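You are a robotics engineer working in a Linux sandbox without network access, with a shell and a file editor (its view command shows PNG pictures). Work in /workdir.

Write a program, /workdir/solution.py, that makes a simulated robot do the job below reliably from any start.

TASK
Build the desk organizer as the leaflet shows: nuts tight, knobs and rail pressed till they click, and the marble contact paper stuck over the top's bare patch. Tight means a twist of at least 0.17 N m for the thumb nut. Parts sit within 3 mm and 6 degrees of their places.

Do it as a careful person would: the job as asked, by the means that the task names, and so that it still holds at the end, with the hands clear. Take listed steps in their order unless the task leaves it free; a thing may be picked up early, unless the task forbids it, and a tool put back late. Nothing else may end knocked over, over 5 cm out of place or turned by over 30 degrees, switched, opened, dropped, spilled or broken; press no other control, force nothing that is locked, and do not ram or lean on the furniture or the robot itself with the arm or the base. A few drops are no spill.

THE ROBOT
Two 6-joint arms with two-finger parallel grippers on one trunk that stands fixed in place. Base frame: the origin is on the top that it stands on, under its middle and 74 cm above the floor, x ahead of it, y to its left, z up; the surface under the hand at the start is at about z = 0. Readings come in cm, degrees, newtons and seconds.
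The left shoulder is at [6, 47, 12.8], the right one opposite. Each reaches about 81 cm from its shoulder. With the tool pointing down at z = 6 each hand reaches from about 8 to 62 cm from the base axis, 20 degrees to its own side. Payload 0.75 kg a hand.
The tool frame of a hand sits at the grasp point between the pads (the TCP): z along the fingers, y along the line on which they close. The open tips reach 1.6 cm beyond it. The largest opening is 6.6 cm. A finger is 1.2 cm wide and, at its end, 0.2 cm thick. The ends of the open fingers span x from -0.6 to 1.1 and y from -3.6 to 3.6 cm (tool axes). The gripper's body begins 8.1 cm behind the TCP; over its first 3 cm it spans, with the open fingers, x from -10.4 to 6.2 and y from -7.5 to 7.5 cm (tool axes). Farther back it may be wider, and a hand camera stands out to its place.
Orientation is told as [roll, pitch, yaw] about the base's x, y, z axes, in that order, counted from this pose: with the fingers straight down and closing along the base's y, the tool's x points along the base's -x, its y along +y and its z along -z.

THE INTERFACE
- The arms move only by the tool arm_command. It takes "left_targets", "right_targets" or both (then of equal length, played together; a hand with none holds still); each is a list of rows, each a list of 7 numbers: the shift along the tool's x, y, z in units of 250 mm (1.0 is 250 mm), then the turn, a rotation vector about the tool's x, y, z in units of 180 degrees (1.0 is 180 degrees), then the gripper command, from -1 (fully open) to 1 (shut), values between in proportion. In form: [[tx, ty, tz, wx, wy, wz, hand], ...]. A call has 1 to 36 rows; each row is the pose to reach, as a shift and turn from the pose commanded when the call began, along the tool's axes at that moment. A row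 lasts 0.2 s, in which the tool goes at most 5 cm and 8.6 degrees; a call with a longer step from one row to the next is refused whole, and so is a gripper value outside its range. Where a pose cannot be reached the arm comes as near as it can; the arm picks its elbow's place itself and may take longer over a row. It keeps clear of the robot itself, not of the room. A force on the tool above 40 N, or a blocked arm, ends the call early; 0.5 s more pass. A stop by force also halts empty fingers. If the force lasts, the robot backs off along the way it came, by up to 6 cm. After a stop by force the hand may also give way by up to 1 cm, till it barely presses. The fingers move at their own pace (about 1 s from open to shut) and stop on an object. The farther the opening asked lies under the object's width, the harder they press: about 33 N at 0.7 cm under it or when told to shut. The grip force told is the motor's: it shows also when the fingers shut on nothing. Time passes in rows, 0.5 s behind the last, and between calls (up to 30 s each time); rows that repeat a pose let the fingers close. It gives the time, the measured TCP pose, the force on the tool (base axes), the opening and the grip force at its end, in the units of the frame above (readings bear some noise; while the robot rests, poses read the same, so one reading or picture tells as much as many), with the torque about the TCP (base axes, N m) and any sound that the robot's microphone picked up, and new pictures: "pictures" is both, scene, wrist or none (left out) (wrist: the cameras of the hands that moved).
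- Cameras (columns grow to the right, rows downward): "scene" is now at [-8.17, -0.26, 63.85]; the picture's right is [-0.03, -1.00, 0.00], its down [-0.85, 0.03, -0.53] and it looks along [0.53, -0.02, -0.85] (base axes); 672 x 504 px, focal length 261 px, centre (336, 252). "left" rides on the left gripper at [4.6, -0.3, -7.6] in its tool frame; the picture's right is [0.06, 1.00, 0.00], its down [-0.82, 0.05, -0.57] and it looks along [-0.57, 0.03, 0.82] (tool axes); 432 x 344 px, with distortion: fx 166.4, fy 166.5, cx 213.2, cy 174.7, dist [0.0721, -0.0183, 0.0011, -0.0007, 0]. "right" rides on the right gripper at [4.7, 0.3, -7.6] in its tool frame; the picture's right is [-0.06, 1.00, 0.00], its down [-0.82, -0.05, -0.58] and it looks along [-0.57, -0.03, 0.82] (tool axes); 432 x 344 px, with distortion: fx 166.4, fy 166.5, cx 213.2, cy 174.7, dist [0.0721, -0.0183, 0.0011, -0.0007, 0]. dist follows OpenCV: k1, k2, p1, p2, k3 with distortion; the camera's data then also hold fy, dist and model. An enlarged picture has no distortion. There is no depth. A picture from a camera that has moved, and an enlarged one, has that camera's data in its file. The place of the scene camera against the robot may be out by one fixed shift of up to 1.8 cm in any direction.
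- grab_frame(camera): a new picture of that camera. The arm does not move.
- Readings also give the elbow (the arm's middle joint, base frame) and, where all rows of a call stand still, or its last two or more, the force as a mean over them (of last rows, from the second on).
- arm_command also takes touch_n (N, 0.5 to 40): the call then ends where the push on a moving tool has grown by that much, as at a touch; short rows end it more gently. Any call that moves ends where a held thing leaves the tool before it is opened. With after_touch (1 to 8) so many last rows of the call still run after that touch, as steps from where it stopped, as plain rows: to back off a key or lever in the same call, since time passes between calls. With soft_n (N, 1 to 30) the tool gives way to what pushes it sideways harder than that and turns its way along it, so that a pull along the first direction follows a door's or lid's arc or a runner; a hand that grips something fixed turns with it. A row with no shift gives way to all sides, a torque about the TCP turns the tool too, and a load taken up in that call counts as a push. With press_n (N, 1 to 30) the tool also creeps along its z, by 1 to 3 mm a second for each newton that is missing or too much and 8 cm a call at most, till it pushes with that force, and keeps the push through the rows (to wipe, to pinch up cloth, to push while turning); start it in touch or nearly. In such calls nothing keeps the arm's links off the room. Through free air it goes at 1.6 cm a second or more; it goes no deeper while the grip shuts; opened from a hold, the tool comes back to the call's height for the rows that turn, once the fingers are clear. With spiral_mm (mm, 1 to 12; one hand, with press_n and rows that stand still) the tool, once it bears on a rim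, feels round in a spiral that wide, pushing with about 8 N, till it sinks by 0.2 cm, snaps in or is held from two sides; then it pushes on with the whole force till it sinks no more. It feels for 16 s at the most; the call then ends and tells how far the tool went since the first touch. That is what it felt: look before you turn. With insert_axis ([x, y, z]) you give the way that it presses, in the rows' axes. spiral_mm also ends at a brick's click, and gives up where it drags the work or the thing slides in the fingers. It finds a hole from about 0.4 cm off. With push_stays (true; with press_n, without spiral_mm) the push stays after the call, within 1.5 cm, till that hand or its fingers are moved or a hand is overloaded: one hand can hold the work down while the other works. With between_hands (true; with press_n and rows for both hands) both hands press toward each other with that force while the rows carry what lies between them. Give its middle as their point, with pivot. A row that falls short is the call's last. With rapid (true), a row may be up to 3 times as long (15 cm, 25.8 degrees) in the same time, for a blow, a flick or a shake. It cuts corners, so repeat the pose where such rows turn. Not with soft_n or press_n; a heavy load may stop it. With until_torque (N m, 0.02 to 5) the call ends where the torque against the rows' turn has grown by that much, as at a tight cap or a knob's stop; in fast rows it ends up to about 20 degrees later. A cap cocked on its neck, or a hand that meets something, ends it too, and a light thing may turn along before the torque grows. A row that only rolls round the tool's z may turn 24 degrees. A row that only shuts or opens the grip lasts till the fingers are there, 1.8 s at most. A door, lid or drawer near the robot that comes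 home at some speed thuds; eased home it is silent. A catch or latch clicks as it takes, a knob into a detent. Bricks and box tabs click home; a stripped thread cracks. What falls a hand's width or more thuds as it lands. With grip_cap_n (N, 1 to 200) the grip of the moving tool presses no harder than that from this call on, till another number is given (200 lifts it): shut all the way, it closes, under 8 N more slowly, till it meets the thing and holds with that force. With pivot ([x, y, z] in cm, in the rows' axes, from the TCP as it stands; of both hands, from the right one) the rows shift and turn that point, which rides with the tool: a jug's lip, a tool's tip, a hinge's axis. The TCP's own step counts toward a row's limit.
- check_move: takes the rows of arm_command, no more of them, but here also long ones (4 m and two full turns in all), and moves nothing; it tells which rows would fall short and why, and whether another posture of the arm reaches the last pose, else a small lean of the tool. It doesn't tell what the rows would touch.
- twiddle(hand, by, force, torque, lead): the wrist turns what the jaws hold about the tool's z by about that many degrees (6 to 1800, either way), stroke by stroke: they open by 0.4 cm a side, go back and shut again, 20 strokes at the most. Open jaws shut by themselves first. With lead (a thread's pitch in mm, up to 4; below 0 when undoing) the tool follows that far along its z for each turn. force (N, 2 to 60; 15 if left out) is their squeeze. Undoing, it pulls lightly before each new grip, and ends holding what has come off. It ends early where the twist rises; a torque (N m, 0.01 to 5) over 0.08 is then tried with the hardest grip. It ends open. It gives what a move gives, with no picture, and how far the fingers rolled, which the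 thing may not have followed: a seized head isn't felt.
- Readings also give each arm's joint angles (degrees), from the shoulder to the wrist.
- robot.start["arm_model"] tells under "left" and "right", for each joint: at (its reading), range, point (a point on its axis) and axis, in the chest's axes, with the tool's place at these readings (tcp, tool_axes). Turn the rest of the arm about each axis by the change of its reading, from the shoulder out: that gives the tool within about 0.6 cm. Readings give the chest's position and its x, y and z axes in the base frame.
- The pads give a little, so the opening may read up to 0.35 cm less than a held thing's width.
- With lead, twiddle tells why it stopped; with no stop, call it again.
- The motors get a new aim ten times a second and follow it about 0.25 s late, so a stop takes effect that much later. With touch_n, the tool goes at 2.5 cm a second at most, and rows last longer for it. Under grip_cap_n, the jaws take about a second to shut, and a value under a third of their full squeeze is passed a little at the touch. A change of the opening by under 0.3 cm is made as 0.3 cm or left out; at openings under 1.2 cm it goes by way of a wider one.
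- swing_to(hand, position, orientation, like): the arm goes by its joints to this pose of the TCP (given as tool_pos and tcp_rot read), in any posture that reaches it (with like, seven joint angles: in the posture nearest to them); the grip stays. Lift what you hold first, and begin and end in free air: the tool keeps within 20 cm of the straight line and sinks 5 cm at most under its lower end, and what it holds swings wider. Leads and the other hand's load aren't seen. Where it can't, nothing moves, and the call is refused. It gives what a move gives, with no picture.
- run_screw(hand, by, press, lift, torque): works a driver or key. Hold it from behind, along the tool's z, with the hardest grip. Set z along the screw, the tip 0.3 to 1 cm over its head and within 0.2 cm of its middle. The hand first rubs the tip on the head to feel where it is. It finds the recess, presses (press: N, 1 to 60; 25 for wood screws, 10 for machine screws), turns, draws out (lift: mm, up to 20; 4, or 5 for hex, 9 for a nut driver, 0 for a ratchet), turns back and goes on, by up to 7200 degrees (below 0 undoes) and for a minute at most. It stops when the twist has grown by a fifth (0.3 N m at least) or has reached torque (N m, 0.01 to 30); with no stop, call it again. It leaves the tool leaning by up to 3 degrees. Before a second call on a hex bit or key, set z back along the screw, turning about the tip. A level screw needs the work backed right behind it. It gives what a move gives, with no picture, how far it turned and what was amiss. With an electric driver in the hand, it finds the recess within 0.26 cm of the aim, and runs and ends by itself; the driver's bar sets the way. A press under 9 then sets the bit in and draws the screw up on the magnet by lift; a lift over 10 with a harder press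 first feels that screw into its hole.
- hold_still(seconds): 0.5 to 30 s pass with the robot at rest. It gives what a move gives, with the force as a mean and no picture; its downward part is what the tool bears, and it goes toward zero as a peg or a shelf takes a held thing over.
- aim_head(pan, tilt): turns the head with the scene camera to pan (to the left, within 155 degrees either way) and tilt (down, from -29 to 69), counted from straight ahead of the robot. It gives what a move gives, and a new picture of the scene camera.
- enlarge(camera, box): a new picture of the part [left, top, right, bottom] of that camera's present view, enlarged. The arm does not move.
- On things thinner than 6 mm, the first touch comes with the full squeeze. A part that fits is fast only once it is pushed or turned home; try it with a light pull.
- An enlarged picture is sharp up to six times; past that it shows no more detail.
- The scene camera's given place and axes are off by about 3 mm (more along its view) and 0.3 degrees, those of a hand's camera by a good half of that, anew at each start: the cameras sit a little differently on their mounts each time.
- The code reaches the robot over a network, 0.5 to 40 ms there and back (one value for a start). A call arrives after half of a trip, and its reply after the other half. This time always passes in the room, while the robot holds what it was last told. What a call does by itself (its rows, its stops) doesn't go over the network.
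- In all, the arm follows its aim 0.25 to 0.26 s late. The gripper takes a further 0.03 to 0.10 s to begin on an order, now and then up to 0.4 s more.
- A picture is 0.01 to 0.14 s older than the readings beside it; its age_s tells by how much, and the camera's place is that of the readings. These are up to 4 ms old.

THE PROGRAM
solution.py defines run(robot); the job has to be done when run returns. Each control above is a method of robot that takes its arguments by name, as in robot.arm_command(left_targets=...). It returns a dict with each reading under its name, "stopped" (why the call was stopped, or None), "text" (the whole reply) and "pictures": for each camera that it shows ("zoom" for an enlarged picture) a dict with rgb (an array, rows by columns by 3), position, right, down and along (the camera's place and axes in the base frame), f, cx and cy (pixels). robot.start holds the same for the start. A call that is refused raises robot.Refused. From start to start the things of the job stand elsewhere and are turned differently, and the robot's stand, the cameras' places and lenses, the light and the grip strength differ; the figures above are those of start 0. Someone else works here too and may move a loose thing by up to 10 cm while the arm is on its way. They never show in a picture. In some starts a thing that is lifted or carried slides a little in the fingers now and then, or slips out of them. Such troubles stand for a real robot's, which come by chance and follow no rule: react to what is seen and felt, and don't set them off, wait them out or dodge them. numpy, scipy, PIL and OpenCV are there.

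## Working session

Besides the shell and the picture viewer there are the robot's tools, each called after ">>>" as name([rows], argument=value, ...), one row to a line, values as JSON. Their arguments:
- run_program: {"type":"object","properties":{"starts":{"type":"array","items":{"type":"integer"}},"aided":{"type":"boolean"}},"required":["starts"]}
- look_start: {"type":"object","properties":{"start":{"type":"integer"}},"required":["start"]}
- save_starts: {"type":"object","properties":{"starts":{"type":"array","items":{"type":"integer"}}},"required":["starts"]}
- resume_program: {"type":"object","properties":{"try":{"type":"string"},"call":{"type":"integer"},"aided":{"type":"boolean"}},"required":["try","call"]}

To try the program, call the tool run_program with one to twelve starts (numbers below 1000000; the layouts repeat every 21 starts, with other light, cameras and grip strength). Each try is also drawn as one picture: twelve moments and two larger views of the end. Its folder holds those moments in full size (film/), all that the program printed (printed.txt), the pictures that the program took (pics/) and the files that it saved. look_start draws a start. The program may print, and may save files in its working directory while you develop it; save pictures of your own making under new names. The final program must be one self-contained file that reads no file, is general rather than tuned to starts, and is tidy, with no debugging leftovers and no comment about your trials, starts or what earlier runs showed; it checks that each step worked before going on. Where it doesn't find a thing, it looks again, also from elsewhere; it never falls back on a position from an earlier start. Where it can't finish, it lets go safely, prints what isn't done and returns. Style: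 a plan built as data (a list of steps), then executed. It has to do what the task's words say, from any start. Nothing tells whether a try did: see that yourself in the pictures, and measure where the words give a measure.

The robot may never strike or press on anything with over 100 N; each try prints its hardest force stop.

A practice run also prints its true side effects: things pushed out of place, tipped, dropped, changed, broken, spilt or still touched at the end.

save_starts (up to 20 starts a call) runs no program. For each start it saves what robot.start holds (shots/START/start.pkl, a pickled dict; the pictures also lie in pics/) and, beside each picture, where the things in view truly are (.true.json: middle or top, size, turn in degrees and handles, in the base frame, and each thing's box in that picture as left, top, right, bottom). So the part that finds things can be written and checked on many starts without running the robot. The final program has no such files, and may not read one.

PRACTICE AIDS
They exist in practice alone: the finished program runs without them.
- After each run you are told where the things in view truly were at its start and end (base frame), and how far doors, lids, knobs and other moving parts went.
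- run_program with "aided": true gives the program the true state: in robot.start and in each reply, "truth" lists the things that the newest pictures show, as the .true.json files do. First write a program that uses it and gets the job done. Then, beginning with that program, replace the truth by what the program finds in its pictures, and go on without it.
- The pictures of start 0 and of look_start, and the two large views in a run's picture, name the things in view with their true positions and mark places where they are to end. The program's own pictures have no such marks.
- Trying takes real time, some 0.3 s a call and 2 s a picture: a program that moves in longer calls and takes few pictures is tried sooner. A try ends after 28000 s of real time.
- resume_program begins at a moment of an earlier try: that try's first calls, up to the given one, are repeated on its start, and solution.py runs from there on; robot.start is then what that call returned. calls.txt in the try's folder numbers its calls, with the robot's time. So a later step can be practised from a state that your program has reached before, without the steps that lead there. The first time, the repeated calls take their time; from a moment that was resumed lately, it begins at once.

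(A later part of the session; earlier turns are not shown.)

```bash
cd /workdir; cat src/e_shop.py
```

```text
from d_arm import *


# ----------------------------------------------------------------------------
# The desk as the program knows it: cameras, calibration, parts, and free ways between them.
# ----------------------------------------------------------------------------

FOUND = 0.62
SPOTS = np.array(list(itertools.product(np.arange(8, 48, 1.5), np.arange(-42, 36, 1.5), [0.0])))
DESK_TOP = (shift(z=-50.35), [200, 200, 50])


def distances(points, places, halves, radii=0.0):
    """For each box, how far the nearest of the points is outside it."""
    places, halves = np.asarray(places), np.asarray(halves)
    over = np.abs(places[:, :3, :3].transpose(0, 2, 1) @ (points.T - places[:, :3, 3:])) - halves[..., None]
    return (norm(np.maximum(over, 0), axis=1) + np.minimum(over.max(axis=1), 0) - radii).min(axis=1)


def on_desk(x):
    return np.array([x[0], x[1], 0, 0, 0, x[2]])


def nudged(T, six):
    """A pose shifted and turned about its own origin, in the desk's axes."""
    return pose(T[:3, 3] + six[:3], rotation(six[3:]) @ T[:3, :3])


class Desk:
    SCENE_SPREAD = np.array([1.1, 1.1, 1.1, 0.3, 0.3, 0.3])

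    def __init__(self, robot):
        self.robot = robot
        self.left, self.right = self.arms = Arm(robot, "left"), Arm(robot, "right")
        self.left.partner, self.right.partner = self.right, self.left
        self.parts = []
        self.fixtures = [(pose(arm.kin.shoulder * [1, 1, 0]), half) for arm in self.arms for half in ([11, 11, 2], [7.5, 7.5, 16])]
        self.fixtures += [(np.eye(4), [6, 6, 4.5]), (np.eye(4), [3.8, 3.8, 11]), beam(8 * EZ - EX, 64 * EZ - 14 * EX, 2.3)]
        self.base = None
        self.scene = robot.start["pictures"]["scene"]
        self.scene_errors = np.zeros(6)
        self.lenses = {arm.name: robot.start["pictures"][arm.name] for arm in self.arms}
        self.greys = {"scene": [], "left": [], "right": []}

    def of_kind(self, *kinds):
        return [part for part in self.parts if part.kind in kinds]

    def loose(self, *kinds):
        return [part for part in self.of_kind(*kinds) if part.seat is None]

    def seated(self, kind, seat):
        """The part of this kind that sits nearest to a seat."""
        return min((part for part in self.of_kind(kind) if part.seat is not None), key=lambda part: gap(part.seat, seat)[0])

    def set_base(self, place):
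        self.base.pose = place
        for part in self.parts:
            if part.seat is not None:
                part.pose = place @ part.seat

    # -- pictures --

    def scene_pose(self, errors=None):
        return nudged(camera_pose(self.scene), self.scene_errors if errors is None else errors)

    def look(self, points, arm=None, border=1.0):
        """An enlarged picture of these points, from a hand's camera or else from the scene camera."""
        name, lens = (arm.name, self.lenses[arm.name]) if arm else ("scene", self.scene)
        camera = arm.tool @ arm.camera_in_hand() if arm else self.scene_pose()
        size = np.array(lens["rgb"].shape[1::-1], float)
        seen = apply(inv(camera), points)
        depth = np.maximum(seen[:, 2:], 2.0)
        low, high = (np.clip([lens["cx"], lens["cy"]] + lens["f"] * (seen[:, :2] + edge) / depth, 0, size)
                     for edge in (-border, border))
        low, high = low.min(axis=0), high.max(axis=0)
        half = size / 2 * max(((high - low) / size).max(), 1 / 7)
        middle = np.clip((low + high) / 2, half, size - half)
        box = np.concatenate([middle - half, middle + half]).round().astype(int).tolist()
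        view = View(self.robot.enlarge(camera=name, box=box)["pictures"]["zoom"], camera)
        self.mask_arms(view, arm)
        self.balance(view, self.greys[name])
        return view

    def balance(self, view, greys):
        """Takes the colour of the bare desk, in the first pictures of a camera, for white."""
        if len(greys) < 7:
            spots = SPOTS[~behind_boxes(SPOTS, view.pose[:3, 3], self.blocks(margin=1))]
            pixels = view.project(spots)[view.holds(view.project(spots), 3)]
            if len(pixels) > 40:
                grey = np.median(sample(view.rgb, pixels), axis=0) + 1
                greys.append(grey / grey[1])
        view.white = np.float32(np.median(greys or [np.ones(3)], axis=0))

    def mask_arms(self, view, owner):
        view.masked = np.zeros(view.rgb.shape[:2], np.uint8)
        for arm in self.arms:
            levels = FINGER[:4 if arm is owner else None, 0]
            pieces = [apply(arm.tool, finger_points(arm.width, side, levels)) for side in (-1, 1)]
            if arm is not owner:
                boxes = arm.boxes()
                pieces += [apply(place, CORNERS * half) for place, half in boxes[:4] + boxes[6:]]
            for piece in pieces:
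                seen = apply(inv(view.pose), piece)
                if seen[:, 2].min() > 1:
                    cv2.fillConvexPoly(view.masked, cv2.convexHull(view.pixels(seen).astype(np.int32)), 1)
        view.masked = cv2.dilate(view.masked, np.ones((7, 7), np.uint8))

    def blocks(self, *but, margin=0.1):
        return [box for part in self.parts if part not in but for box in part.shape.blocks(part.pose, margin)]

    def freedom(self, part, doubt, first, rides):
        """A part's pose as a function of the fitted numbers, their spread, and the spans over which to try them."""
        own, holder, before, base = slice(first, first + 6), self.holder(part), part.pose, self.base.pose
        swing = min(np.degrees(1.3 * doubt / np.ptp(part.shape.rows[:, 0], axis=0).max()), 25)
        if holder:
            pad, swing = holder.tool @ pose(PAD), max(swing, 7 * doubt)
            rest = inv(pad) @ before
            return (lambda x: pad @ twist(x[own]) @ rest, [doubt / 2, 0.05, doubt / 2, 0.7, swing, 0.7],
                    {first: doubt, first + 2: doubt, first + 4: swing})
        loose = [doubt / 2, *[min(5 * doubt, 3)] * 2] if part.seat is not None else [0.05, 1, 1] if part.kind in PANELS else [0.02] * 3
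        return (lambda x: nudged(base, rides * x[:6]) @ inv(base) @ nudged(before, x[own]),
                [doubt, doubt, *loose, 0.01 if part.kind in ROUND else swing],
                {first: doubt, first + 1: doubt} | ({} if part.kind in ROUND else {first + 5: swing}))

    def measure(self, views, doubts):
        """Corrects the poses of parts (part: by how many cm it may be out). Tells whether all of them were found."""
        RECORD(self, views, doubts)
        roofs = [top for top in self.of_kind("top") if top.seat is not None and self.base in doubts and top not in doubts]
        doubts = dict.fromkeys([self.base] * (self.base in doubts) + roofs, 0.06) | doubts
        places, spans, groups, spread = {}, {}, {}, []
        for k, (part, doubt) in enumerate(doubts.items()):
            rides = part.seat is not None and self.base in doubts
            places[part], own_spread, spans[part] = self.freedom(part, doubt, 6 * k, rides)
            spread += own_spread
            groups[part] = [Sighting(view, part.shape, places[part], lambda x, n=n, view=view: view.pose @ twist(x[n:n + 6]),
                                     self.blocks(part), COLOURS.get(part.kind),
                                     [*range(6 * rides), *range(6 * k, 6 * k + 6), *range(n, n + 6)])
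                            for n, view in zip(itertools.count(6 * len(doubts), 6), views)]
        for view in views:
            spread += [0.01] * 3 + [0.03] * 3 if view is views[0] else [0.07] * 3 + [0.15] * 3
        sightings, x = sum(groups.values(), []), np.zeros(len(spread))
        for roof in roofs:
            groups[roof] = groups[self.base] = groups[roof] + groups[self.base]
        for part, doubt in doubts.items():
            if doubt > 0.3:
                x = scan(groups[part], x, spans[part], doubt)
        x, _ = fit(sightings, spread, (0.4, 0.2, 0.1), x)
        SHOW(sightings, x)
        found = [part for part in doubts if support(groups[part]) > FOUND]
        for k, part in enumerate(doubts):
            note('  measure', part.kind, support(groups[part]), [s.count for s in groups[part]], x[6 * k:6 * k + 6])
        for part in found:
            self.put(part, places[part](x))
        return len(found) == len(doubts)

    def holder(self, part):
        return next((arm for arm in self.arms if arm.held is part), None)

    def put(self, part, place):
        """Notes that a part is at this pose."""
        part.pose = place
        if self.holder(part):
            part.grasp = inv(self.holder(part).tool) @ place
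        elif part is self.base:
            self.set_base(place)
        elif part.seat is not None:
            part.seat = inv(self.base.pose) @ place

    # -- calibration --

    def camera_for(self, numbers, arm, q):
        if arm is None:
            return self.scene_pose(numbers[34:40])
        errors = numbers[:17] if arm is self.left else numbers[17:34]
        return arm.camera_in_hand(errors) if q is None else arm.tool_at(q, errors) @ arm.camera_in_hand(errors)

    def adjust(self, records, base):
        """Fits the errors of both arms and all cameras to what the cameras saw of the base and the fingers."""
        spread = np.concatenate([Arm.SPREAD, Arm.SPREAD, self.SCENE_SPREAD, [3, 3, 3]])
        numbers = np.concatenate([self.left.errors, self.right.errors, self.scene_errors,
                                  (self.base.pose - base)[:2, 3], [wrap(yaw_of(self.base.pose) - yaw_of(base))]])

        def miss(record, numbers):
            arm, q, seen, weight = record
            place = np.eye(4) if arm and q is None else nudged(base, on_desk(numbers[40:]))
            return weight @ twist_of(inv(place @ seen) @ self.camera_for(numbers, arm, q))

        for round_ in range(3):
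            information, pull = np.diag(spread ** -2.0), -numbers / spread ** 2
            for record in records:
                now, jacobian = miss(record, numbers), np.zeros((6, len(numbers)))
                own = {self.left: range(17), self.right: range(17, 34), None: range(34, 40)}[record[0]]
                for k in [*own, 40, 41, 42]:
                    jacobian[:, k] = (miss(record, numbers + 1e-2 * np.eye(len(numbers))[k]) - now) / 1e-2
                trust = 1 / (1 + now @ now / 12) if round_ or record is not records[-1] else 1
                information += trust * jacobian.T @ jacobian
                pull -= trust * jacobian.T @ now
            numbers = numbers + np.linalg.solve(information, pull)
        self.left.errors, self.right.errors, self.scene_errors = numbers[:17], numbers[17:34], numbers[34:40]
        for arm in self.arms:
            arm.tool = arm.tool_at(arm.q)
        self.set_base(nudged(base, on_desk(numbers[40:])))
        return [float(norm(miss(record, numbers))) for record in records]

    def locate_camera(self, view, shape, place, spread, reach, blocks=()):
        """The camera's pose against a shape that it sees, a weight for errors in it, and the fit's support."""
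        sighting = Sighting(view, shape, lambda x: place, lambda x: view.pose @ twist(x), list(blocks))
        swivel = np.degrees(reach / norm((place - view.pose)[:3, 3]))
        sighting.colour = green if shape is self.base.shape else None
        x = scan([sighting], np.zeros(6), {3: swivel, 4: swivel, 5: swivel}, reach)
        sighting.colour = None
        x, information = fit([sighting], spread, np.geomspace(reach / 2, 0.05, 6), x)
        floor = np.diag(np.square([0.02, 0.02, 0.02, 0.06, 0.06, 0.1]))
        weight = np.linalg.cholesky(np.linalg.inv(np.linalg.inv(information + 1e-3 * np.eye(6)) + floor)).T
        return inv(place) @ view.pose @ twist(x), weight, sighting.support

    def viewpoints(self, arm):
        """Postures from which the hand's camera sees the base, as unlike each other as can be."""
        found = []
        for heading, tilt, spin, distance in itertools.product(range(0, 360, 45), (12, 32, 50), (0, 90, 180, 270), (13, 20)):
            T = turn(EZ, heading) @ turn(EY, tilt) @ turn(EZ, spin) @ TOOL_DOWN
            T = pose(apply(self.base.pose, [0, 0, DECK]), T) @ shift(-1, 0, -distance)
            found += [q for q in arm.postures(T, 12) if 25 < q[4] and abs(q[3]) < 60 and abs(q[5]) < 110
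                      and T[2, 3] > 11 and self.room(arm, [q]) > 3.5]
        scale = np.array([2, 1.5, 1, 1.5, 1.2, 0.5])
        chosen = [min(found, key=lambda q: norm((q - arm.q) * scale))]
        while len(chosen) < 6:
            chosen.append(max(found, key=lambda q: min(norm((q - c) * scale) for c in chosen)))
        tour = chosen[:1]
        for _ in range(5):
            tour.append(min((c for c in chosen if not any(c is t for t in tour)), key=lambda c: np.abs(c - tour[-1]).max()))
        return tour

    def calibrate(self):
        base, shape = self.base.pose, self.base.shape
        before = self.scene_pose()
        view = self.look(self.base.corners())
        records = [(None, None, *self.locate_camera(view, shape, base, [3] * 6, 2.0, self.blocks(self.base))[:2])]
        for arm in self.arms:
            for q in self.viewpoints(arm):
                self.travel(arm, q, rest=2)
                known = sum(record[0] is arm for record in records)
                if known == 0:
                    view = self.look(apply(arm.tool, FINGERS.rows[:, 0]), arm, 0.3)
                    view.pose, view.masked = arm.camera_in_hand(), None
                    records.append((arm, None, *self.locate_camera(view, FINGERS, np.eye(4), Arm.SPREAD[11:], 0.4)[:2]))
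                view = self.look(self.base.corners(), arm, 1.5)
                seen, weight, support = self.locate_camera(view, shape, self.base.pose, [1.5] * 3 + [5] * 3,
                                                           3.5 if known < 4 else 1.5, self.blocks(self.base))
                if support > 0.7:
                    records.append((arm, arm.q, seen, weight))
                    misses = self.adjust(records, base)
                    note('cal', arm.name, round(support, 2), np.round(misses, 1))
            self.travel(arm, Arm.REST)
        for part in self.parts:
            if part is not self.base:
                eye, ray = self.scene_pose()[:3, 3], (self.scene_pose() @ inv(before))[:3, :3] @ (part.pose - before)[:3, 3]
                part.pose = pose(eye + ray * (part.pose[2, 3] - eye[2]) / ray[2], part.pose)
        note('errors', self.left.errors, self.right.errors, self.scene_errors)

    def watch(self, arm, points, side, clear=3.0):
        """Brings a hand's camera to where it sees these points, if it can be from along the line side."""
        middle = points.mean(axis=0)
        distance = np.clip(2 * norm(points - middle, axis=1).max(), 23, 28)
        blocks = arm.partner.boxes() + self.blocks(arm.partner.held, margin=-0.1)
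        options = []
        for heading, rise in itertools.product(range(0, 360, 20), (25, 40, 55)):
            outward = (turn(EZ, heading) @ turn(EY, -rise))[:3, 0]
            cost = 4 * behind_boxes(points, middle + distance * outward, blocks).mean() - 3 * abs(outward @ side)
            for flip, far in itertools.product((1, -1), (1.0, 1.3)):
                camera = frame(middle + far * distance * outward, -outward, flip * np.cross(outward, EZ))
                T = camera @ turn(EY, 12) @ pose(-arm.mount[:3, 3])
                options += [(cost + far + abs(q[3]) / 90 + (q[4] < 15), q) for q in arm.postures(T, 8)]
        for _, q in sorted(options, key=lambda option: option[0])[:60]:
            if self.room(arm, [q], OPEN) > clear:
                self.travel(arm, q, OPEN, rest=1)
                return True
        return False

    # -- free ways --

    def clearances(self, arm, path, opening=None, load=None, but=(), partner=True):
        """How near the hand, its load and the forearm come to each part along a path of joint angles; None is the rest."""
        local, radii = hand_points(arm.width if opening is None else opening)
        if load is not None:
            local, radii = np.concatenate([local, load]), np.append(radii, np.zeros(len(load)))
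        radii = np.append(radii, [3.8] * 12)
        spans = [4] * 12 + [12, 8 if load is None else 4 + norm(load, axis=1).max()]
        rows = [(None, *box) for box in [DESK_TOP] + self.fixtures + (arm.partner.boxes() if partner else [])]
        rows += [(part, *box) for part in self.parts if part is not arm.held and part not in but
                 and (part.kind != "paper" or part.seat is None)
                 for box in part.shape.blocks(part.pose, 0.0)]
        owners, places, halves = (np.array(column) for column in zip(*rows))
        least = np.full(len(rows), 5.0)
        for q in path:
            points, spine = arm.body(q, local)
            near = distances(spine, places, halves, spans) < least
            least[near] = np.minimum(least[near], distances(points, places[near], halves[near], radii))
        return {owners[k]: least[k] for k in np.argsort(-least)}

    def room(self, arm, path, opening=None, load=None):
        return min(self.clearances(arm, path, opening, load).values())

    def travel(self, arm, q, opening=None, rest=0):
        """Takes the arm to a posture by its joints, over whatever is in between."""
        arm.exit = None
        if not arm.aim_known:
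            with contextlib.suppress(self.robot.Refused):
                arm.swing(arm.q)
        if opening is not None:
            arm.opening = opening
        widest = max(arm.width, arm.opening)
        load = arm.held.bulk(arm.held.grasp) if arm.held else None
        start = arm.goal
        count = int(max(np.abs(q - start).max() / 6, gap(arm.tool, arm.tool_at(q))[0] / 2.5)) + 1
        shares = np.linspace(0, 1, count + 1)[:, None]
        straight = start + shares * (q - start)
        ends = [min(self.room(arm, [end], widest, load), 3.0) - 0.3 for end in (start, q)]
        places = np.array([arm.tool_at(p)[:3, 3] for p in straight])
        wanted = np.minimum(2.7, np.minimum(ends[0] + 0.2 * norm(places - places[0], axis=1),
                                            ends[1] + 0.2 * norm(places - places[-1], axis=1)))
        raises = np.zeros(count + 1)
        for k in range(1, count):
            while self.room(arm, [straight[k] - raises[k] * np.eye(6)[1]], widest, load) < wanted[k]:
                raises[k] += 3
                if raises[k] > 45:
                    raise Trouble(f"the {arm.name} arm finds no free way")
        steps = np.abs(np.arange(count + 1) - np.arange(count + 1)[:, None])
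        raises = (raises - 2.5 * np.maximum(steps - 1, 0)).max(axis=1)
        arm.play([*(straight - raises[:, None] * np.eye(6)[1]), q], rest=rest)
        if np.abs(arm.q - q).max() > 6:
            note('posture missed', arm.q, q)
            arm.swing(q)


def SHOW(*_):
    pass


RECORD = SHOW


def note(*words):
    print(*(np.round(w, 2) if isinstance(w, (np.ndarray, float)) else w for w in words))
```

```bash
cd /workdir; cat src/f_plan.py src/g_skills.py
```

```text
from e_shop import *


# ----------------------------------------------------------------------------
# Ways to hold each part, and the choice among them.
# ----------------------------------------------------------------------------

@dataclass(eq=False)
class Hold:
    """The tool's pose in a part's frame, the part's width there, and how far the fingers open for it."""
    tool: np.ndarray
    width: float
    opening: float
    cost: float


def fan(point, inward, closing, width, play, leans, cost=0.0):
    """Holds with the pads at a point of a part, leaning about the line on which they close."""
    return [Hold(frame(point, rotation(lean * closing) @ inward, side * closing) @ pose(-PAD), width,
                 min(width + play, OPEN), cost + (lean / 45) ** 2) for lean in leans for side in (-1, 1)]


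def spins(count):
    return [turn(EZ, 360 * k / count) for k in range(count)]


def touches(point, way, leans):
    """Shut fingers with their tips on a point of a part, which they are to push along way."""
    holds = []
    for lean, spin, roll in itertools.product(leans, spins(12), spins(4)):
        T = frame(point, way, np.roll(way, 1)) @ spin @ turn(EY, lean) @ roll
        reach = 0.45 * abs(way @ T[:3, 0]) + 0.2 * abs(way @ T[:3, 1])
        holds.append(Hold(pose(-reach * way) @ T @ pose(-TIP), 0.0, 0.0, (lean / 45) ** 2))
    return holds


LEANS = range(-60, 61, 15)
PAPER_PITCH = 20
WALL_LEAN = 18
NUT_HOLD = Hold(frame([0, 0, 2.2], -EZ, EY), 2.5, 3.8, 0.0)
HOLDS = {
    "base": fan([MIDDLE + STUD_X, 0, 2.8], -EZ, EX, 0.6, 2.0, [0]),
    "upright": [h for x in (-2.5, 0, 2.5) for h in fan([x, 0, 1.5], -EZ, EY, 0.8, 1.4, LEANS, 0.5 * abs(x))],
    "back": [h for x in (-4, 0, 4) for h in fan([x, 0, 1.8], -EZ, EY, 0.4, 0.9, LEANS, 0.1 * abs(x))],
    "top": [h for x in (-4, 0, 4) for h in fan([x, 4.6, 0], -EY, EZ, 0.8, 0.8, LEANS, 0.1 * abs(x))],
    "nut": [NUT_HOLD] + fan([0, 0, 1.55], -EZ, EY, 2.5, 1.5, (15, 30, 45, 60), 0.5),
    "paper": [Hold(shift(x, -2.8) @ turn(EZ, yaw) @ turn(EX, -PAPER_PITCH) @ h.tool, 0.3, 1.4, 0.3 * abs(x) + (yaw / 45) ** 2)
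              for x in (-4, 4) for yaw in LEANS for h in fan([0, 0, 0], EY, EZ, 0, 0, [0])],
    "rail": [h for x in (-4, 0, 4) for h in fan([x, 0, 3.8], -EZ, EY, 0.6, 1.6, LEANS, 0.2 * abs(x))]
    + [h for x in (-4, 0, 4) for k in (-1, 1) for lean in LEANS
       for h in fan([x, k * (0.8 * np.cos(np.radians(lean)) + 0.5 * np.sin(np.radians(abs(lean))) - 0.35), 3.8],
                    -k * EY, EZ, 0.6, 1.6, [lean], 1 + 0.2 * abs(x))],
    "drawer": fan([0, 0, 4.2], -EZ, EY, 4.7, 1.8, LEANS) + fan([0, 1.3, 4.4], -EY, EZ, 0.9, 1.2, range(-45, 46, 15))
    + [h for x in (-3.3, 3.3) for h in fan([x, 0.8, 1.0], -EY, EX, 0.4, 1.4, (20, 30, 40), 1.5)],
    "knob": fan([0, 0, 2.15], -EZ, EY, 1.8, 1.5, (0, 15, 30, 45, 55)),
    "tall cup": fan([0, 0, 7.6], -EZ, EY, 4.4, 1.2, range(0, 61, 15)),
    "short cup": fan([0, 0, 3.3], -EZ, EY, 4.4, 1.2, range(0, 61, 15)),
}
ALIKE = {kind: spins(24 if kind in ROUND else 2 if kind in ("upright", "back", "rail") else 1) for kind in SHAPES}
UP = [shift(z=1.5), shift(z=3.5)]


def page(angle, height=0.0):
    """The paper turned up about its far edge."""
    return shift(z=height) @ turn_about(PAPER_EDGE, EX, -angle)


# Where, counted from its seat, a part is let go, and the moves by which it comes there.
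ENTRIES = {
    **dict.fromkeys(("upright", "back"), (spins(1), [shift(z=2) @ turn_about(-2.8 * EZ, EX, -WALL_LEAN), shift(z=3.5)])),
    "top": ([shift(z=1.2) @ turn(EX, 11)], UP),
    "paper": ([shift(z=1.8)], [page(15, 1), page(30, 3)]),
    "drawer": ([shift(0, 0.15, 3.9), shift(0, 0.15, 6.2)], [shift(z=3.5), shift(z=7.5)]),
}


@dataclass(eq=False)
class Site:
    """Poses in which a part may be taken or left, the best first, and the moves by which it goes from there."""
    places: list
    way: list = field(default_factory=lambda: UP)
    holds: list = None
    beside: bool = False


def seat_site(kind, place):
    offsets, way = ENTRIES.get(kind, (spins(1), UP))
    return Site([place @ offset for offset in offsets], [place @ move @ inv(place) for move in way],
                HOLDS[kind][:1 if kind == "nut" else None])


@dataclass(eq=False)
class Stop:
    """An arm with a part at the place where it takes or leaves it, and the loose parts that are in its way."""
    arm: Arm
    hold: Hold
    place: np.ndarray
    spin: np.ndarray
    way: list
    q: np.ndarray
    cost: float
    blockers: list = None
    path: list = None

    @property
    def tool(self):
        return self.place @ self.hold.tool

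    def shadow(self):
        """Boxes over the part of the desk that the arm comes close to."""
        points = np.concatenate([self.arm.body(q, hand_points(OPEN)[0])[0] for q in self.path])
        cells = np.unique((points[points[:, 2] < 15, :2] / 4).round(), axis=0)
        return [(shift(*cell), np.array([5.0, 5.0, 40.0])) for cell in 4 * cells]


def strain(arm, q):
    """How awkward a posture is: near a limit, stretched out, with a straight or twisted wrist."""
    return (max(1 - arm.kin.slack(q) / 25, 0) + max(2.5 - q[2] / 20, 0) + max(2.5 - abs(q[4]) / 10, 0)
            + (q[3] / 130) ** 2 + (q[5] / 250) ** 2 + 0.5 * (q[4] < 0))


def best_stop(desk, arm, part, hold, site, limit):
    """The easiest way for an arm to have a part in this hold at a site, or None if all cost more than limit."""
    stops = [Stop(arm, hold, place @ spin, spin, site.way, q, strain(arm, q) + rank / len(site.places))
             for rank, place in enumerate(site.places) for spin in (ALIKE[part.kind] if hold.width else spins(1))
             for q in arm.postures(place @ spin @ hold.tool)]
    best = None
    for stop in sorted(stops, key=lambda stop: stop.cost):
        if stop.cost >= limit:
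            break
        path = stop.path = [stop.q]
        for T in [stop.tool @ shift(z=-3)] + [move @ stop.tool for move in stop.way]:
            path.append(None if path[-1] is None else arm.solve(T, path[-1], 60))
        if path[-1] is None:
            continue
        stop.cost += 5 * ramp(min(q[2] for q in path), 36, 22) ** 2
        rooms = {}
        load = part.bulk(inv(hold.tool)) if part.seat is None and gap(stop.place, part.pose)[0] > 0.1 else None
        for piece in (path[:1], path[1:]):
            found = list(desk.clearances(arm, piece, hold.opening, None, [part], site.beside).items())
            if load is not None:
                fixed = [other for other in desk.parts if other is part or other.seat is not None or other.kind not in SMALL]
                found += [(other, room - 1) for other, room in desk.clearances(arm, piece, hold.opening, load, fixed, False).items() if other]
            for other, room in found:
                rooms[other] = min(room, rooms.get(other, room))
            stop.blockers = [other for other, room in rooms.items() if room < 0.1]
            if not set(stop.blockers) <= set(desk.loose(*SMALL)):
                break
        else:
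            stop.cost += 2 * ramp(min(room for room in rooms.values() if room >= 0.1), 0.9, 0.1) + 4 * len(stop.blockers)
            if stop.cost < limit:
                best, limit = stop, stop.cost - 0.15
    return best


def all_stops(desk, part, site, arms, leeway):
    """The best stop for each arm and hold, as far as it comes within leeway of the very best."""
    stops, limit = [], 18.0
    for hold, arm in itertools.product(sorted(site.holds or HOLDS[part.kind], key=lambda hold: hold.cost), arms):
        stop = hold.cost < limit and best_stop(desk, arm, part, hold, site, limit - hold.cost)
        if stop:
            stop.cost += hold.cost
            stops.append(stop)
            limit = min(limit, stop.cost + leeway)
    return sorted(stops, key=lambda stop: stop.cost)


def free_spots(desk, part, near, count, avoid=()):
    """Sites on the bare desk where a part can be put down, those first that are nearest to all the points near."""
    spots = SPOTS + EZ
    places, halves = (np.array(column) for column in zip(*desk.blocks(part), *desk.fixtures, *avoid))
    rooms = np.array([distances(spot[None], places, halves).min() for spot in spots]) - np.ptp(BULK[part.kind], axis=0).min() / 2
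    costs = np.max([norm(spots[:, :2] - point[:2], axis=1) for point in near], axis=0) + 10 * ramp(rooms, 8, 1)
    turns = [spin @ stance for stance in STANCES.get(part.kind, spins(1)) for spin in spins(1 if part.kind in ROUND else 18)]
    sites, open_ = [], rooms > 1.5
    while open_.any() and len(sites) < count:
        spot = spots[np.argmin(np.where(open_, costs, np.inf))]
        free = [T for T in shift(*spot[:2]) @ turns if distances(part.bulk(T), places, halves).min() > 1.2]
        sites += [Site(free)] if free else []
        open_ &= norm(spots - spot, axis=1) > (4 + len(sites) / 3 if free else 2)
    return sites


def direct_leg(desk, part, takes, end):
    """The cost of the best way from one of the takes straight to the end, and its two stops."""
    best = (25.0, None, None)
    for take in takes:
        leave = take.hold in end.holds and best_stop(desk, take.arm, part, take.hold, end, best[0] - take.cost - 0.15)
        if leave:
            best = (take.cost + leave.cost, take, leave)
    return best


def best_leg(desk, part, end):
    """The cost of taking a part to the end, the first two stops of that route, and whether they are all."""
    takes = all_stops(desk, part, Site([part.pose]), desk.arms, 9.0)
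    best = (*direct_leg(desk, part, takes, end), True)
    leaves = all_stops(desk, part, end, desk.arms, 2.5) if best[0] > 4 and part.kind in (*SMALL, "base") else []
    for take, leave in sorted(itertools.product(takes, leaves), key=lambda pair: pair[0].cost + pair[1].cost)[:12]:
        cost = take.cost + leave.cost + 3.0
        if cost + 1.0 < best[0]:
            near = [stop.arm.kin.shoulder * [1, 0.25, 0] + 8 * EX for stop in (take, leave)]
            for spot in free_spots(desk, part, near, 7):
                down = best_stop(desk, take.arm, part, take.hold, spot, min(best[0] - cost - 0.5, 4))
                again = down and best_stop(desk, leave.arm, part, leave.hold, spot, min(best[0] - cost - 0.5, 4))
                for place in spot.places if again else ():
                    again = best_stop(desk, leave.arm, part, leave.hold, Site([place]), min(best[0] - cost - 0.3, 4))
                    down = again and best_stop(desk, take.arm, part, take.hold, Site([place]), min(best[0] - cost - again.cost, 4))
                    if down:
                        best = (cost + down.cost + again.cost, take, down, False)
    return best
from f_plan import *


# ----------------------------------------------------------------------------
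# Taking parts up, carrying them, and lining them up with their seats.
# ----------------------------------------------------------------------------

def approach(desk, stop, T, opening=None):
    """Travels to a pose in free air next to a stop; the hand returns there if anything goes wrong."""
    path = stop.arm.follow([T], stop.q)
    if path is None:
        raise Trouble(f"the {stop.arm.name} arm does not reach that far")
    desk.travel(stop.arm, path[-1], opening, rest=1)
    stop.arm.exit = T


def retire(desk, arm):
    if np.abs(arm.q - Arm.REST).max() > 5:
        desk.travel(arm, Arm.REST)


def pick(desk, part, stop):
    arm, hold = stop.arm, stop.hold
    desk.put(part, stop.place)
    retire(desk, arm.partner)
    approach(desk, stop, stop.tool @ shift(z=-8 if part is desk.base else -3.5), min(hold.opening + 1.5, OPEN))
    if not desk.measure([desk.look(part.corners(), eye, 1.5) for eye in (arm, None)], {part: 1.0}):
        raise Trouble(f"the {part.kind} is not where it was")
    T = part.pose @ hold.tool
    arm.opening = hold.opening
    arm.move(T @ shift(z=-3), T, speed=6)
    arm.settle(T, PAD, tolerance(T[:3, 2], 0.08, 0.15, 0.7), 2)
    width = arm.grip(0.0)
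    note('  gripped', part.kind, width, twist_of(inv(T) @ arm.tool))
    if abs(width - hold.width + 0.1) > 0.3 and part.kind != "paper":
        arm.grip(hold.opening)
        raise Trouble(f"the fingers missed the {part.kind}")
    part.grasp = twist(twist_of(inv(arm.tool) @ T) * [1, 0, 1, 0, 1, 0]) @ inv(hold.tool)
    droop = {"paper": PAPER_PITCH * np.sign(hold.tool[2, 1]), "base": -2.6 * hold.tool[1, 0]}.get(part.kind, 0)
    part.grasp = turn_about(PAD, EX, droop) @ part.grasp
    part.seat, arm.held, arm.hold, arm.exit = None, part, hold, lifted(T, 7 if part is desk.base else 3.5)
    arm.move(arm.exit, speed=6)


def let_go(arm):
    arm.held = arm.exit = None
    arm.grip(arm.hold.opening)
    arm.back_off(8 if arm.hold in HOLDS["base"] else 3)


def set_down(desk, part, stop):
    arm = stop.arm
    approach(desk, stop, lifted(stop.tool, 7 if part is desk.base else 4))
    if not desk.measure([desk.look(part.corners(), eye, 1.5) for eye in (arm, None)], {part: 1.3}):
        raise Trouble(f"the {part.kind} is not in the hand")
    T = stop.place @ inv(part.grasp)
    arm.settle(lifted(T, 2), PAD, tolerance(EZ, 0.5, 0.5, 2), 2)
    arm.settle(lifted(T, 0.3), PAD, tolerance(EZ, 0.2, 0.1, 0.7), 3)
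    arm.nudge(PAD, [-0.45 * EZ], tolerance(EZ, 0.03, 0.1, 0.7))
    let_go(arm)
    desk.put(part, stop.place)


def work_space(place):
    """The box round the base, at this pose, that is to stay free of loose parts."""
    return place @ shift(y=-6), np.array([17.0, 15.0, 30.0])


def park(desk, part, avoid):
    """Puts a part, held or not, on a free spot outside these boxes."""
    arm = desk.holder(part)
    takes = [] if arm else [take for take in all_stops(desk, part, Site([part.pose]), desk.arms, 4) if not take.blockers]
    for spot, take in itertools.product(free_spots(desk, part, [part.pose[:3, 3]], 20, avoid), takes[:10] or [None]):
        down = (take or arm) and best_stop(desk, take.arm if take else arm, part, (take or arm).hold, spot, 5.0)
        if down and not down.blockers:
            note('park', part.kind, part.pose[:2, 3], down.place[:2, 3])
            if take:
                pick(desk, part, take)
            return set_down(desk, part, down)
    raise Trouble(f"the {part.kind} cannot be put out of the way")


def fetch(desk, kind, site):
    """Gets a loose part of this kind into a hold in which it can be left at the site. Gives the part and that stop."""
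    avoid = [work_space(site.places[0] if kind == "base" else desk.base.pose)]
    for arm in desk.arms:
        if arm.held:
            fits = arm.held.kind == kind and arm.hold in site.holds
            leave = fits and best_stop(desk, arm, arm.held, arm.hold, site, 9.0)
            if leave and not leave.blockers:
                return arm.held, leave
            park(desk, arm.held, avoid)
    for _ in range(8):
        legs = [(*best_leg(desk, part, site), part) for part in desk.loose(kind)]
        cost, take, leave, direct, part = min(legs, key=lambda leg: leg[0], default=[None] * 5)
        if take is None:
            raise Trouble(f"no {kind} is in sight and within reach")
        note('leg', kind, direct, take.arm.name, cost, take.hold.cost, take.q, leave.q, [p.kind for p in take.blockers + leave.blockers])
        if take.blockers or leave.blockers:
            avoid += [box for stop in (take, leave) if stop.blockers for box in stop.shadow()]
            park(desk, (take.blockers + leave.blockers)[0], avoid)
            continue
        pick(desk, part, take)
        if direct:
            return part, leave
        set_down(desk, part, leave)
    raise Trouble(f"the {kind} cannot be brought into a good hold")


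def reach_for(desk, part, holds, way=(), arms=None, lead=np.eye(4)):
    """Brings an empty hand next to the easiest of these holds on a seated part, and gives that stop."""
    stops = all_stops(desk, part, Site([part.pose], list(way), holds, beside=bool(arms)), arms or desk.arms, 0.0)
    if not stops:
        raise Trouble(f"the {part.kind} is out of reach")
    stop = stops[0]
    note('reach', part.kind, stop.arm.name, stop.cost, stop.q, [p.kind for p in stop.blockers])
    if not arms:
        for blocker in stop.blockers:
            park(desk, blocker, [work_space(desk.base.pose), *stop.shadow()])
        retire(desk, stop.arm.partner)
    approach(desk, stop, lead @ stop.tool @ shift(z=-3), stop.hold.opening)
    return stop


def press(arm, point, way, forces):
    """Pushes harder and harder till a snap is heard. Tells whether it was."""
    arm.heard = ""
    for force in forces:
        reply = arm.push(point, force * way)
        note('  press', force, arm.tool[:3, 3], reply[arm.name + '_contact_force'], arm.heard)
        if "snap" in arm.heard or "click" in arm.heard:
            return True
    return False


def check_seat(desk, part, place, most=0.28):
    """Raises Trouble unless the part, as it was last seen, is at this pose."""
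    distance, tilt = gap(place, part.pose)[0], angle_between(place[:3, 2], part.pose[:3, 2])
    note('  sits', part.kind, twist_of(inv(place) @ part.pose))
    if distance > most or tilt > 5.5:
        raise Trouble(f"the {part.kind} sits {10 * distance:.0f} mm and {tilt:.0f} degrees off its place")


class Fitting:
    """A part that is fetched and held before its seat on a host. Offsets count in the seat's axes."""

    def __init__(self, desk, kind, host, seat):
        site = seat_site(kind, host.pose @ seat)
        self.part, self.stop = fetch(desk, kind, site)
        self.desk, self.host, self.arm, self.seat = desk, host, self.stop.arm, seat @ self.stop.spin
        self.helper, self.eyes = self.arm.partner, [self.arm, None]
        retire(desk, self.helper)
        approach(desk, self.stop, site.way[-1] @ self.stop.tool)

    @property
    def place(self):
        return self.host.pose @ self.seat

    def tool(self, offset=np.eye(4)):
        return self.place @ offset @ inv(self.part.grasp)

    def offset(self, point=(0, 0, 0)):
        return apply(inv(self.place) @ self.part.pose, point) - point

    def watch(self, points, side):
        """Lets the other hand look on as well, if it can."""
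        self.focus = apply(self.place, points)
        if self.desk.watch(self.helper, self.focus, side):
            self.eyes[1] = self.helper

    def look(self, doubt=0.3, border=3.5):
        views = [self.desk.look(self.focus, eye, border) for eye in self.eyes]
        for doubt in (doubt, 1.0, 2.0):
            hosts = {self.host: 0.5 * doubt} if self.host.kind == "drawer" else {}
            if self.desk.measure(views, {self.desk.base: 0.5 * doubt, **hosts, self.part: doubt}):
                return note('  seen', twist_of(inv(self.place) @ self.part.pose))
        raise Trouble(f"the {self.part.kind} or its seat is not to be seen")

    def line_up(self, offset, across, angle=0.6, point=(0, 0, 0)):
        T = self.tool(offset)
        if gap(T, self.arm.tool)[0] > 0.35:
            self.arm.move(T, speed=5)
        self.arm.settle(T, apply(self.part.grasp, point), tolerance(self.place[:3, 2], across, 0.1, angle))
        note('  lined', twist_of(inv(self.place @ offset) @ self.part.pose))

    def hover(self, height, across=0.035, angle=0.6, border=3.5):
        """Holds the part that high over its seat, lined up by eye."""
        self.arm.move(self.tool(shift(z=height + 0.8)), rest=1)
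        self.watch(self.part.corners(shift(z=height)), self.place[:3, 0] if self.part.kind == "rail" else self.arm.tool[:3, 1])
        for doubt in (1.3, 0.3):
            self.look(doubt, border)
            self.line_up(shift(z=height), across, angle)

    def feel_in(self, rim, depth, wiggle=0.0):
        """Lowers the part along its z onto the rim of its hole and circles there till it has sunk by depth."""
        axes, tip = self.place[:3, :3], self.part.grasp[:3, 3]
        weights = tolerance(axes[:, 2], 0.03, 0.1, 0.3 if wiggle else 2.0)
        self.arm.nudge(tip, [axes[:, 2] * (rim - 0.5 - self.offset()[2])], weights)
        for radius in (0.2, 0.3, 0.4, 0.5):
            note('  feel', self.offset())
            if self.offset()[2] < rim - depth:
                break
            home = -self.offset() * [1, 1, 0] - 0.1 * EZ
            angles = np.radians(np.arange(0, 361, 45))
            circle = [np.append(axes @ (home + radius * np.array([np.cos(a), np.sin(a), 0])),
                                wiggle * np.sin(2 * a) * axes[:, 2]) for a in angles]
            self.arm.nudge(tip, circle + [axes @ home], weights)
        note('  felt', self.offset())
        if self.offset()[2] > rim - depth:
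            raise Trouble(f"the {self.part.kind} did not find its way in")

    def release(self, offset=np.eye(4)):
        """Notes that the part now rests on the organizer, this far from its seat."""
        self.arm.held = None
        self.part.seat = inv(self.desk.base.pose) @ self.place @ offset
        self.desk.set_base(self.desk.base.pose)

    def let_go(self, offset=np.eye(4)):
        self.release(offset)
        let_go(self.arm)
```

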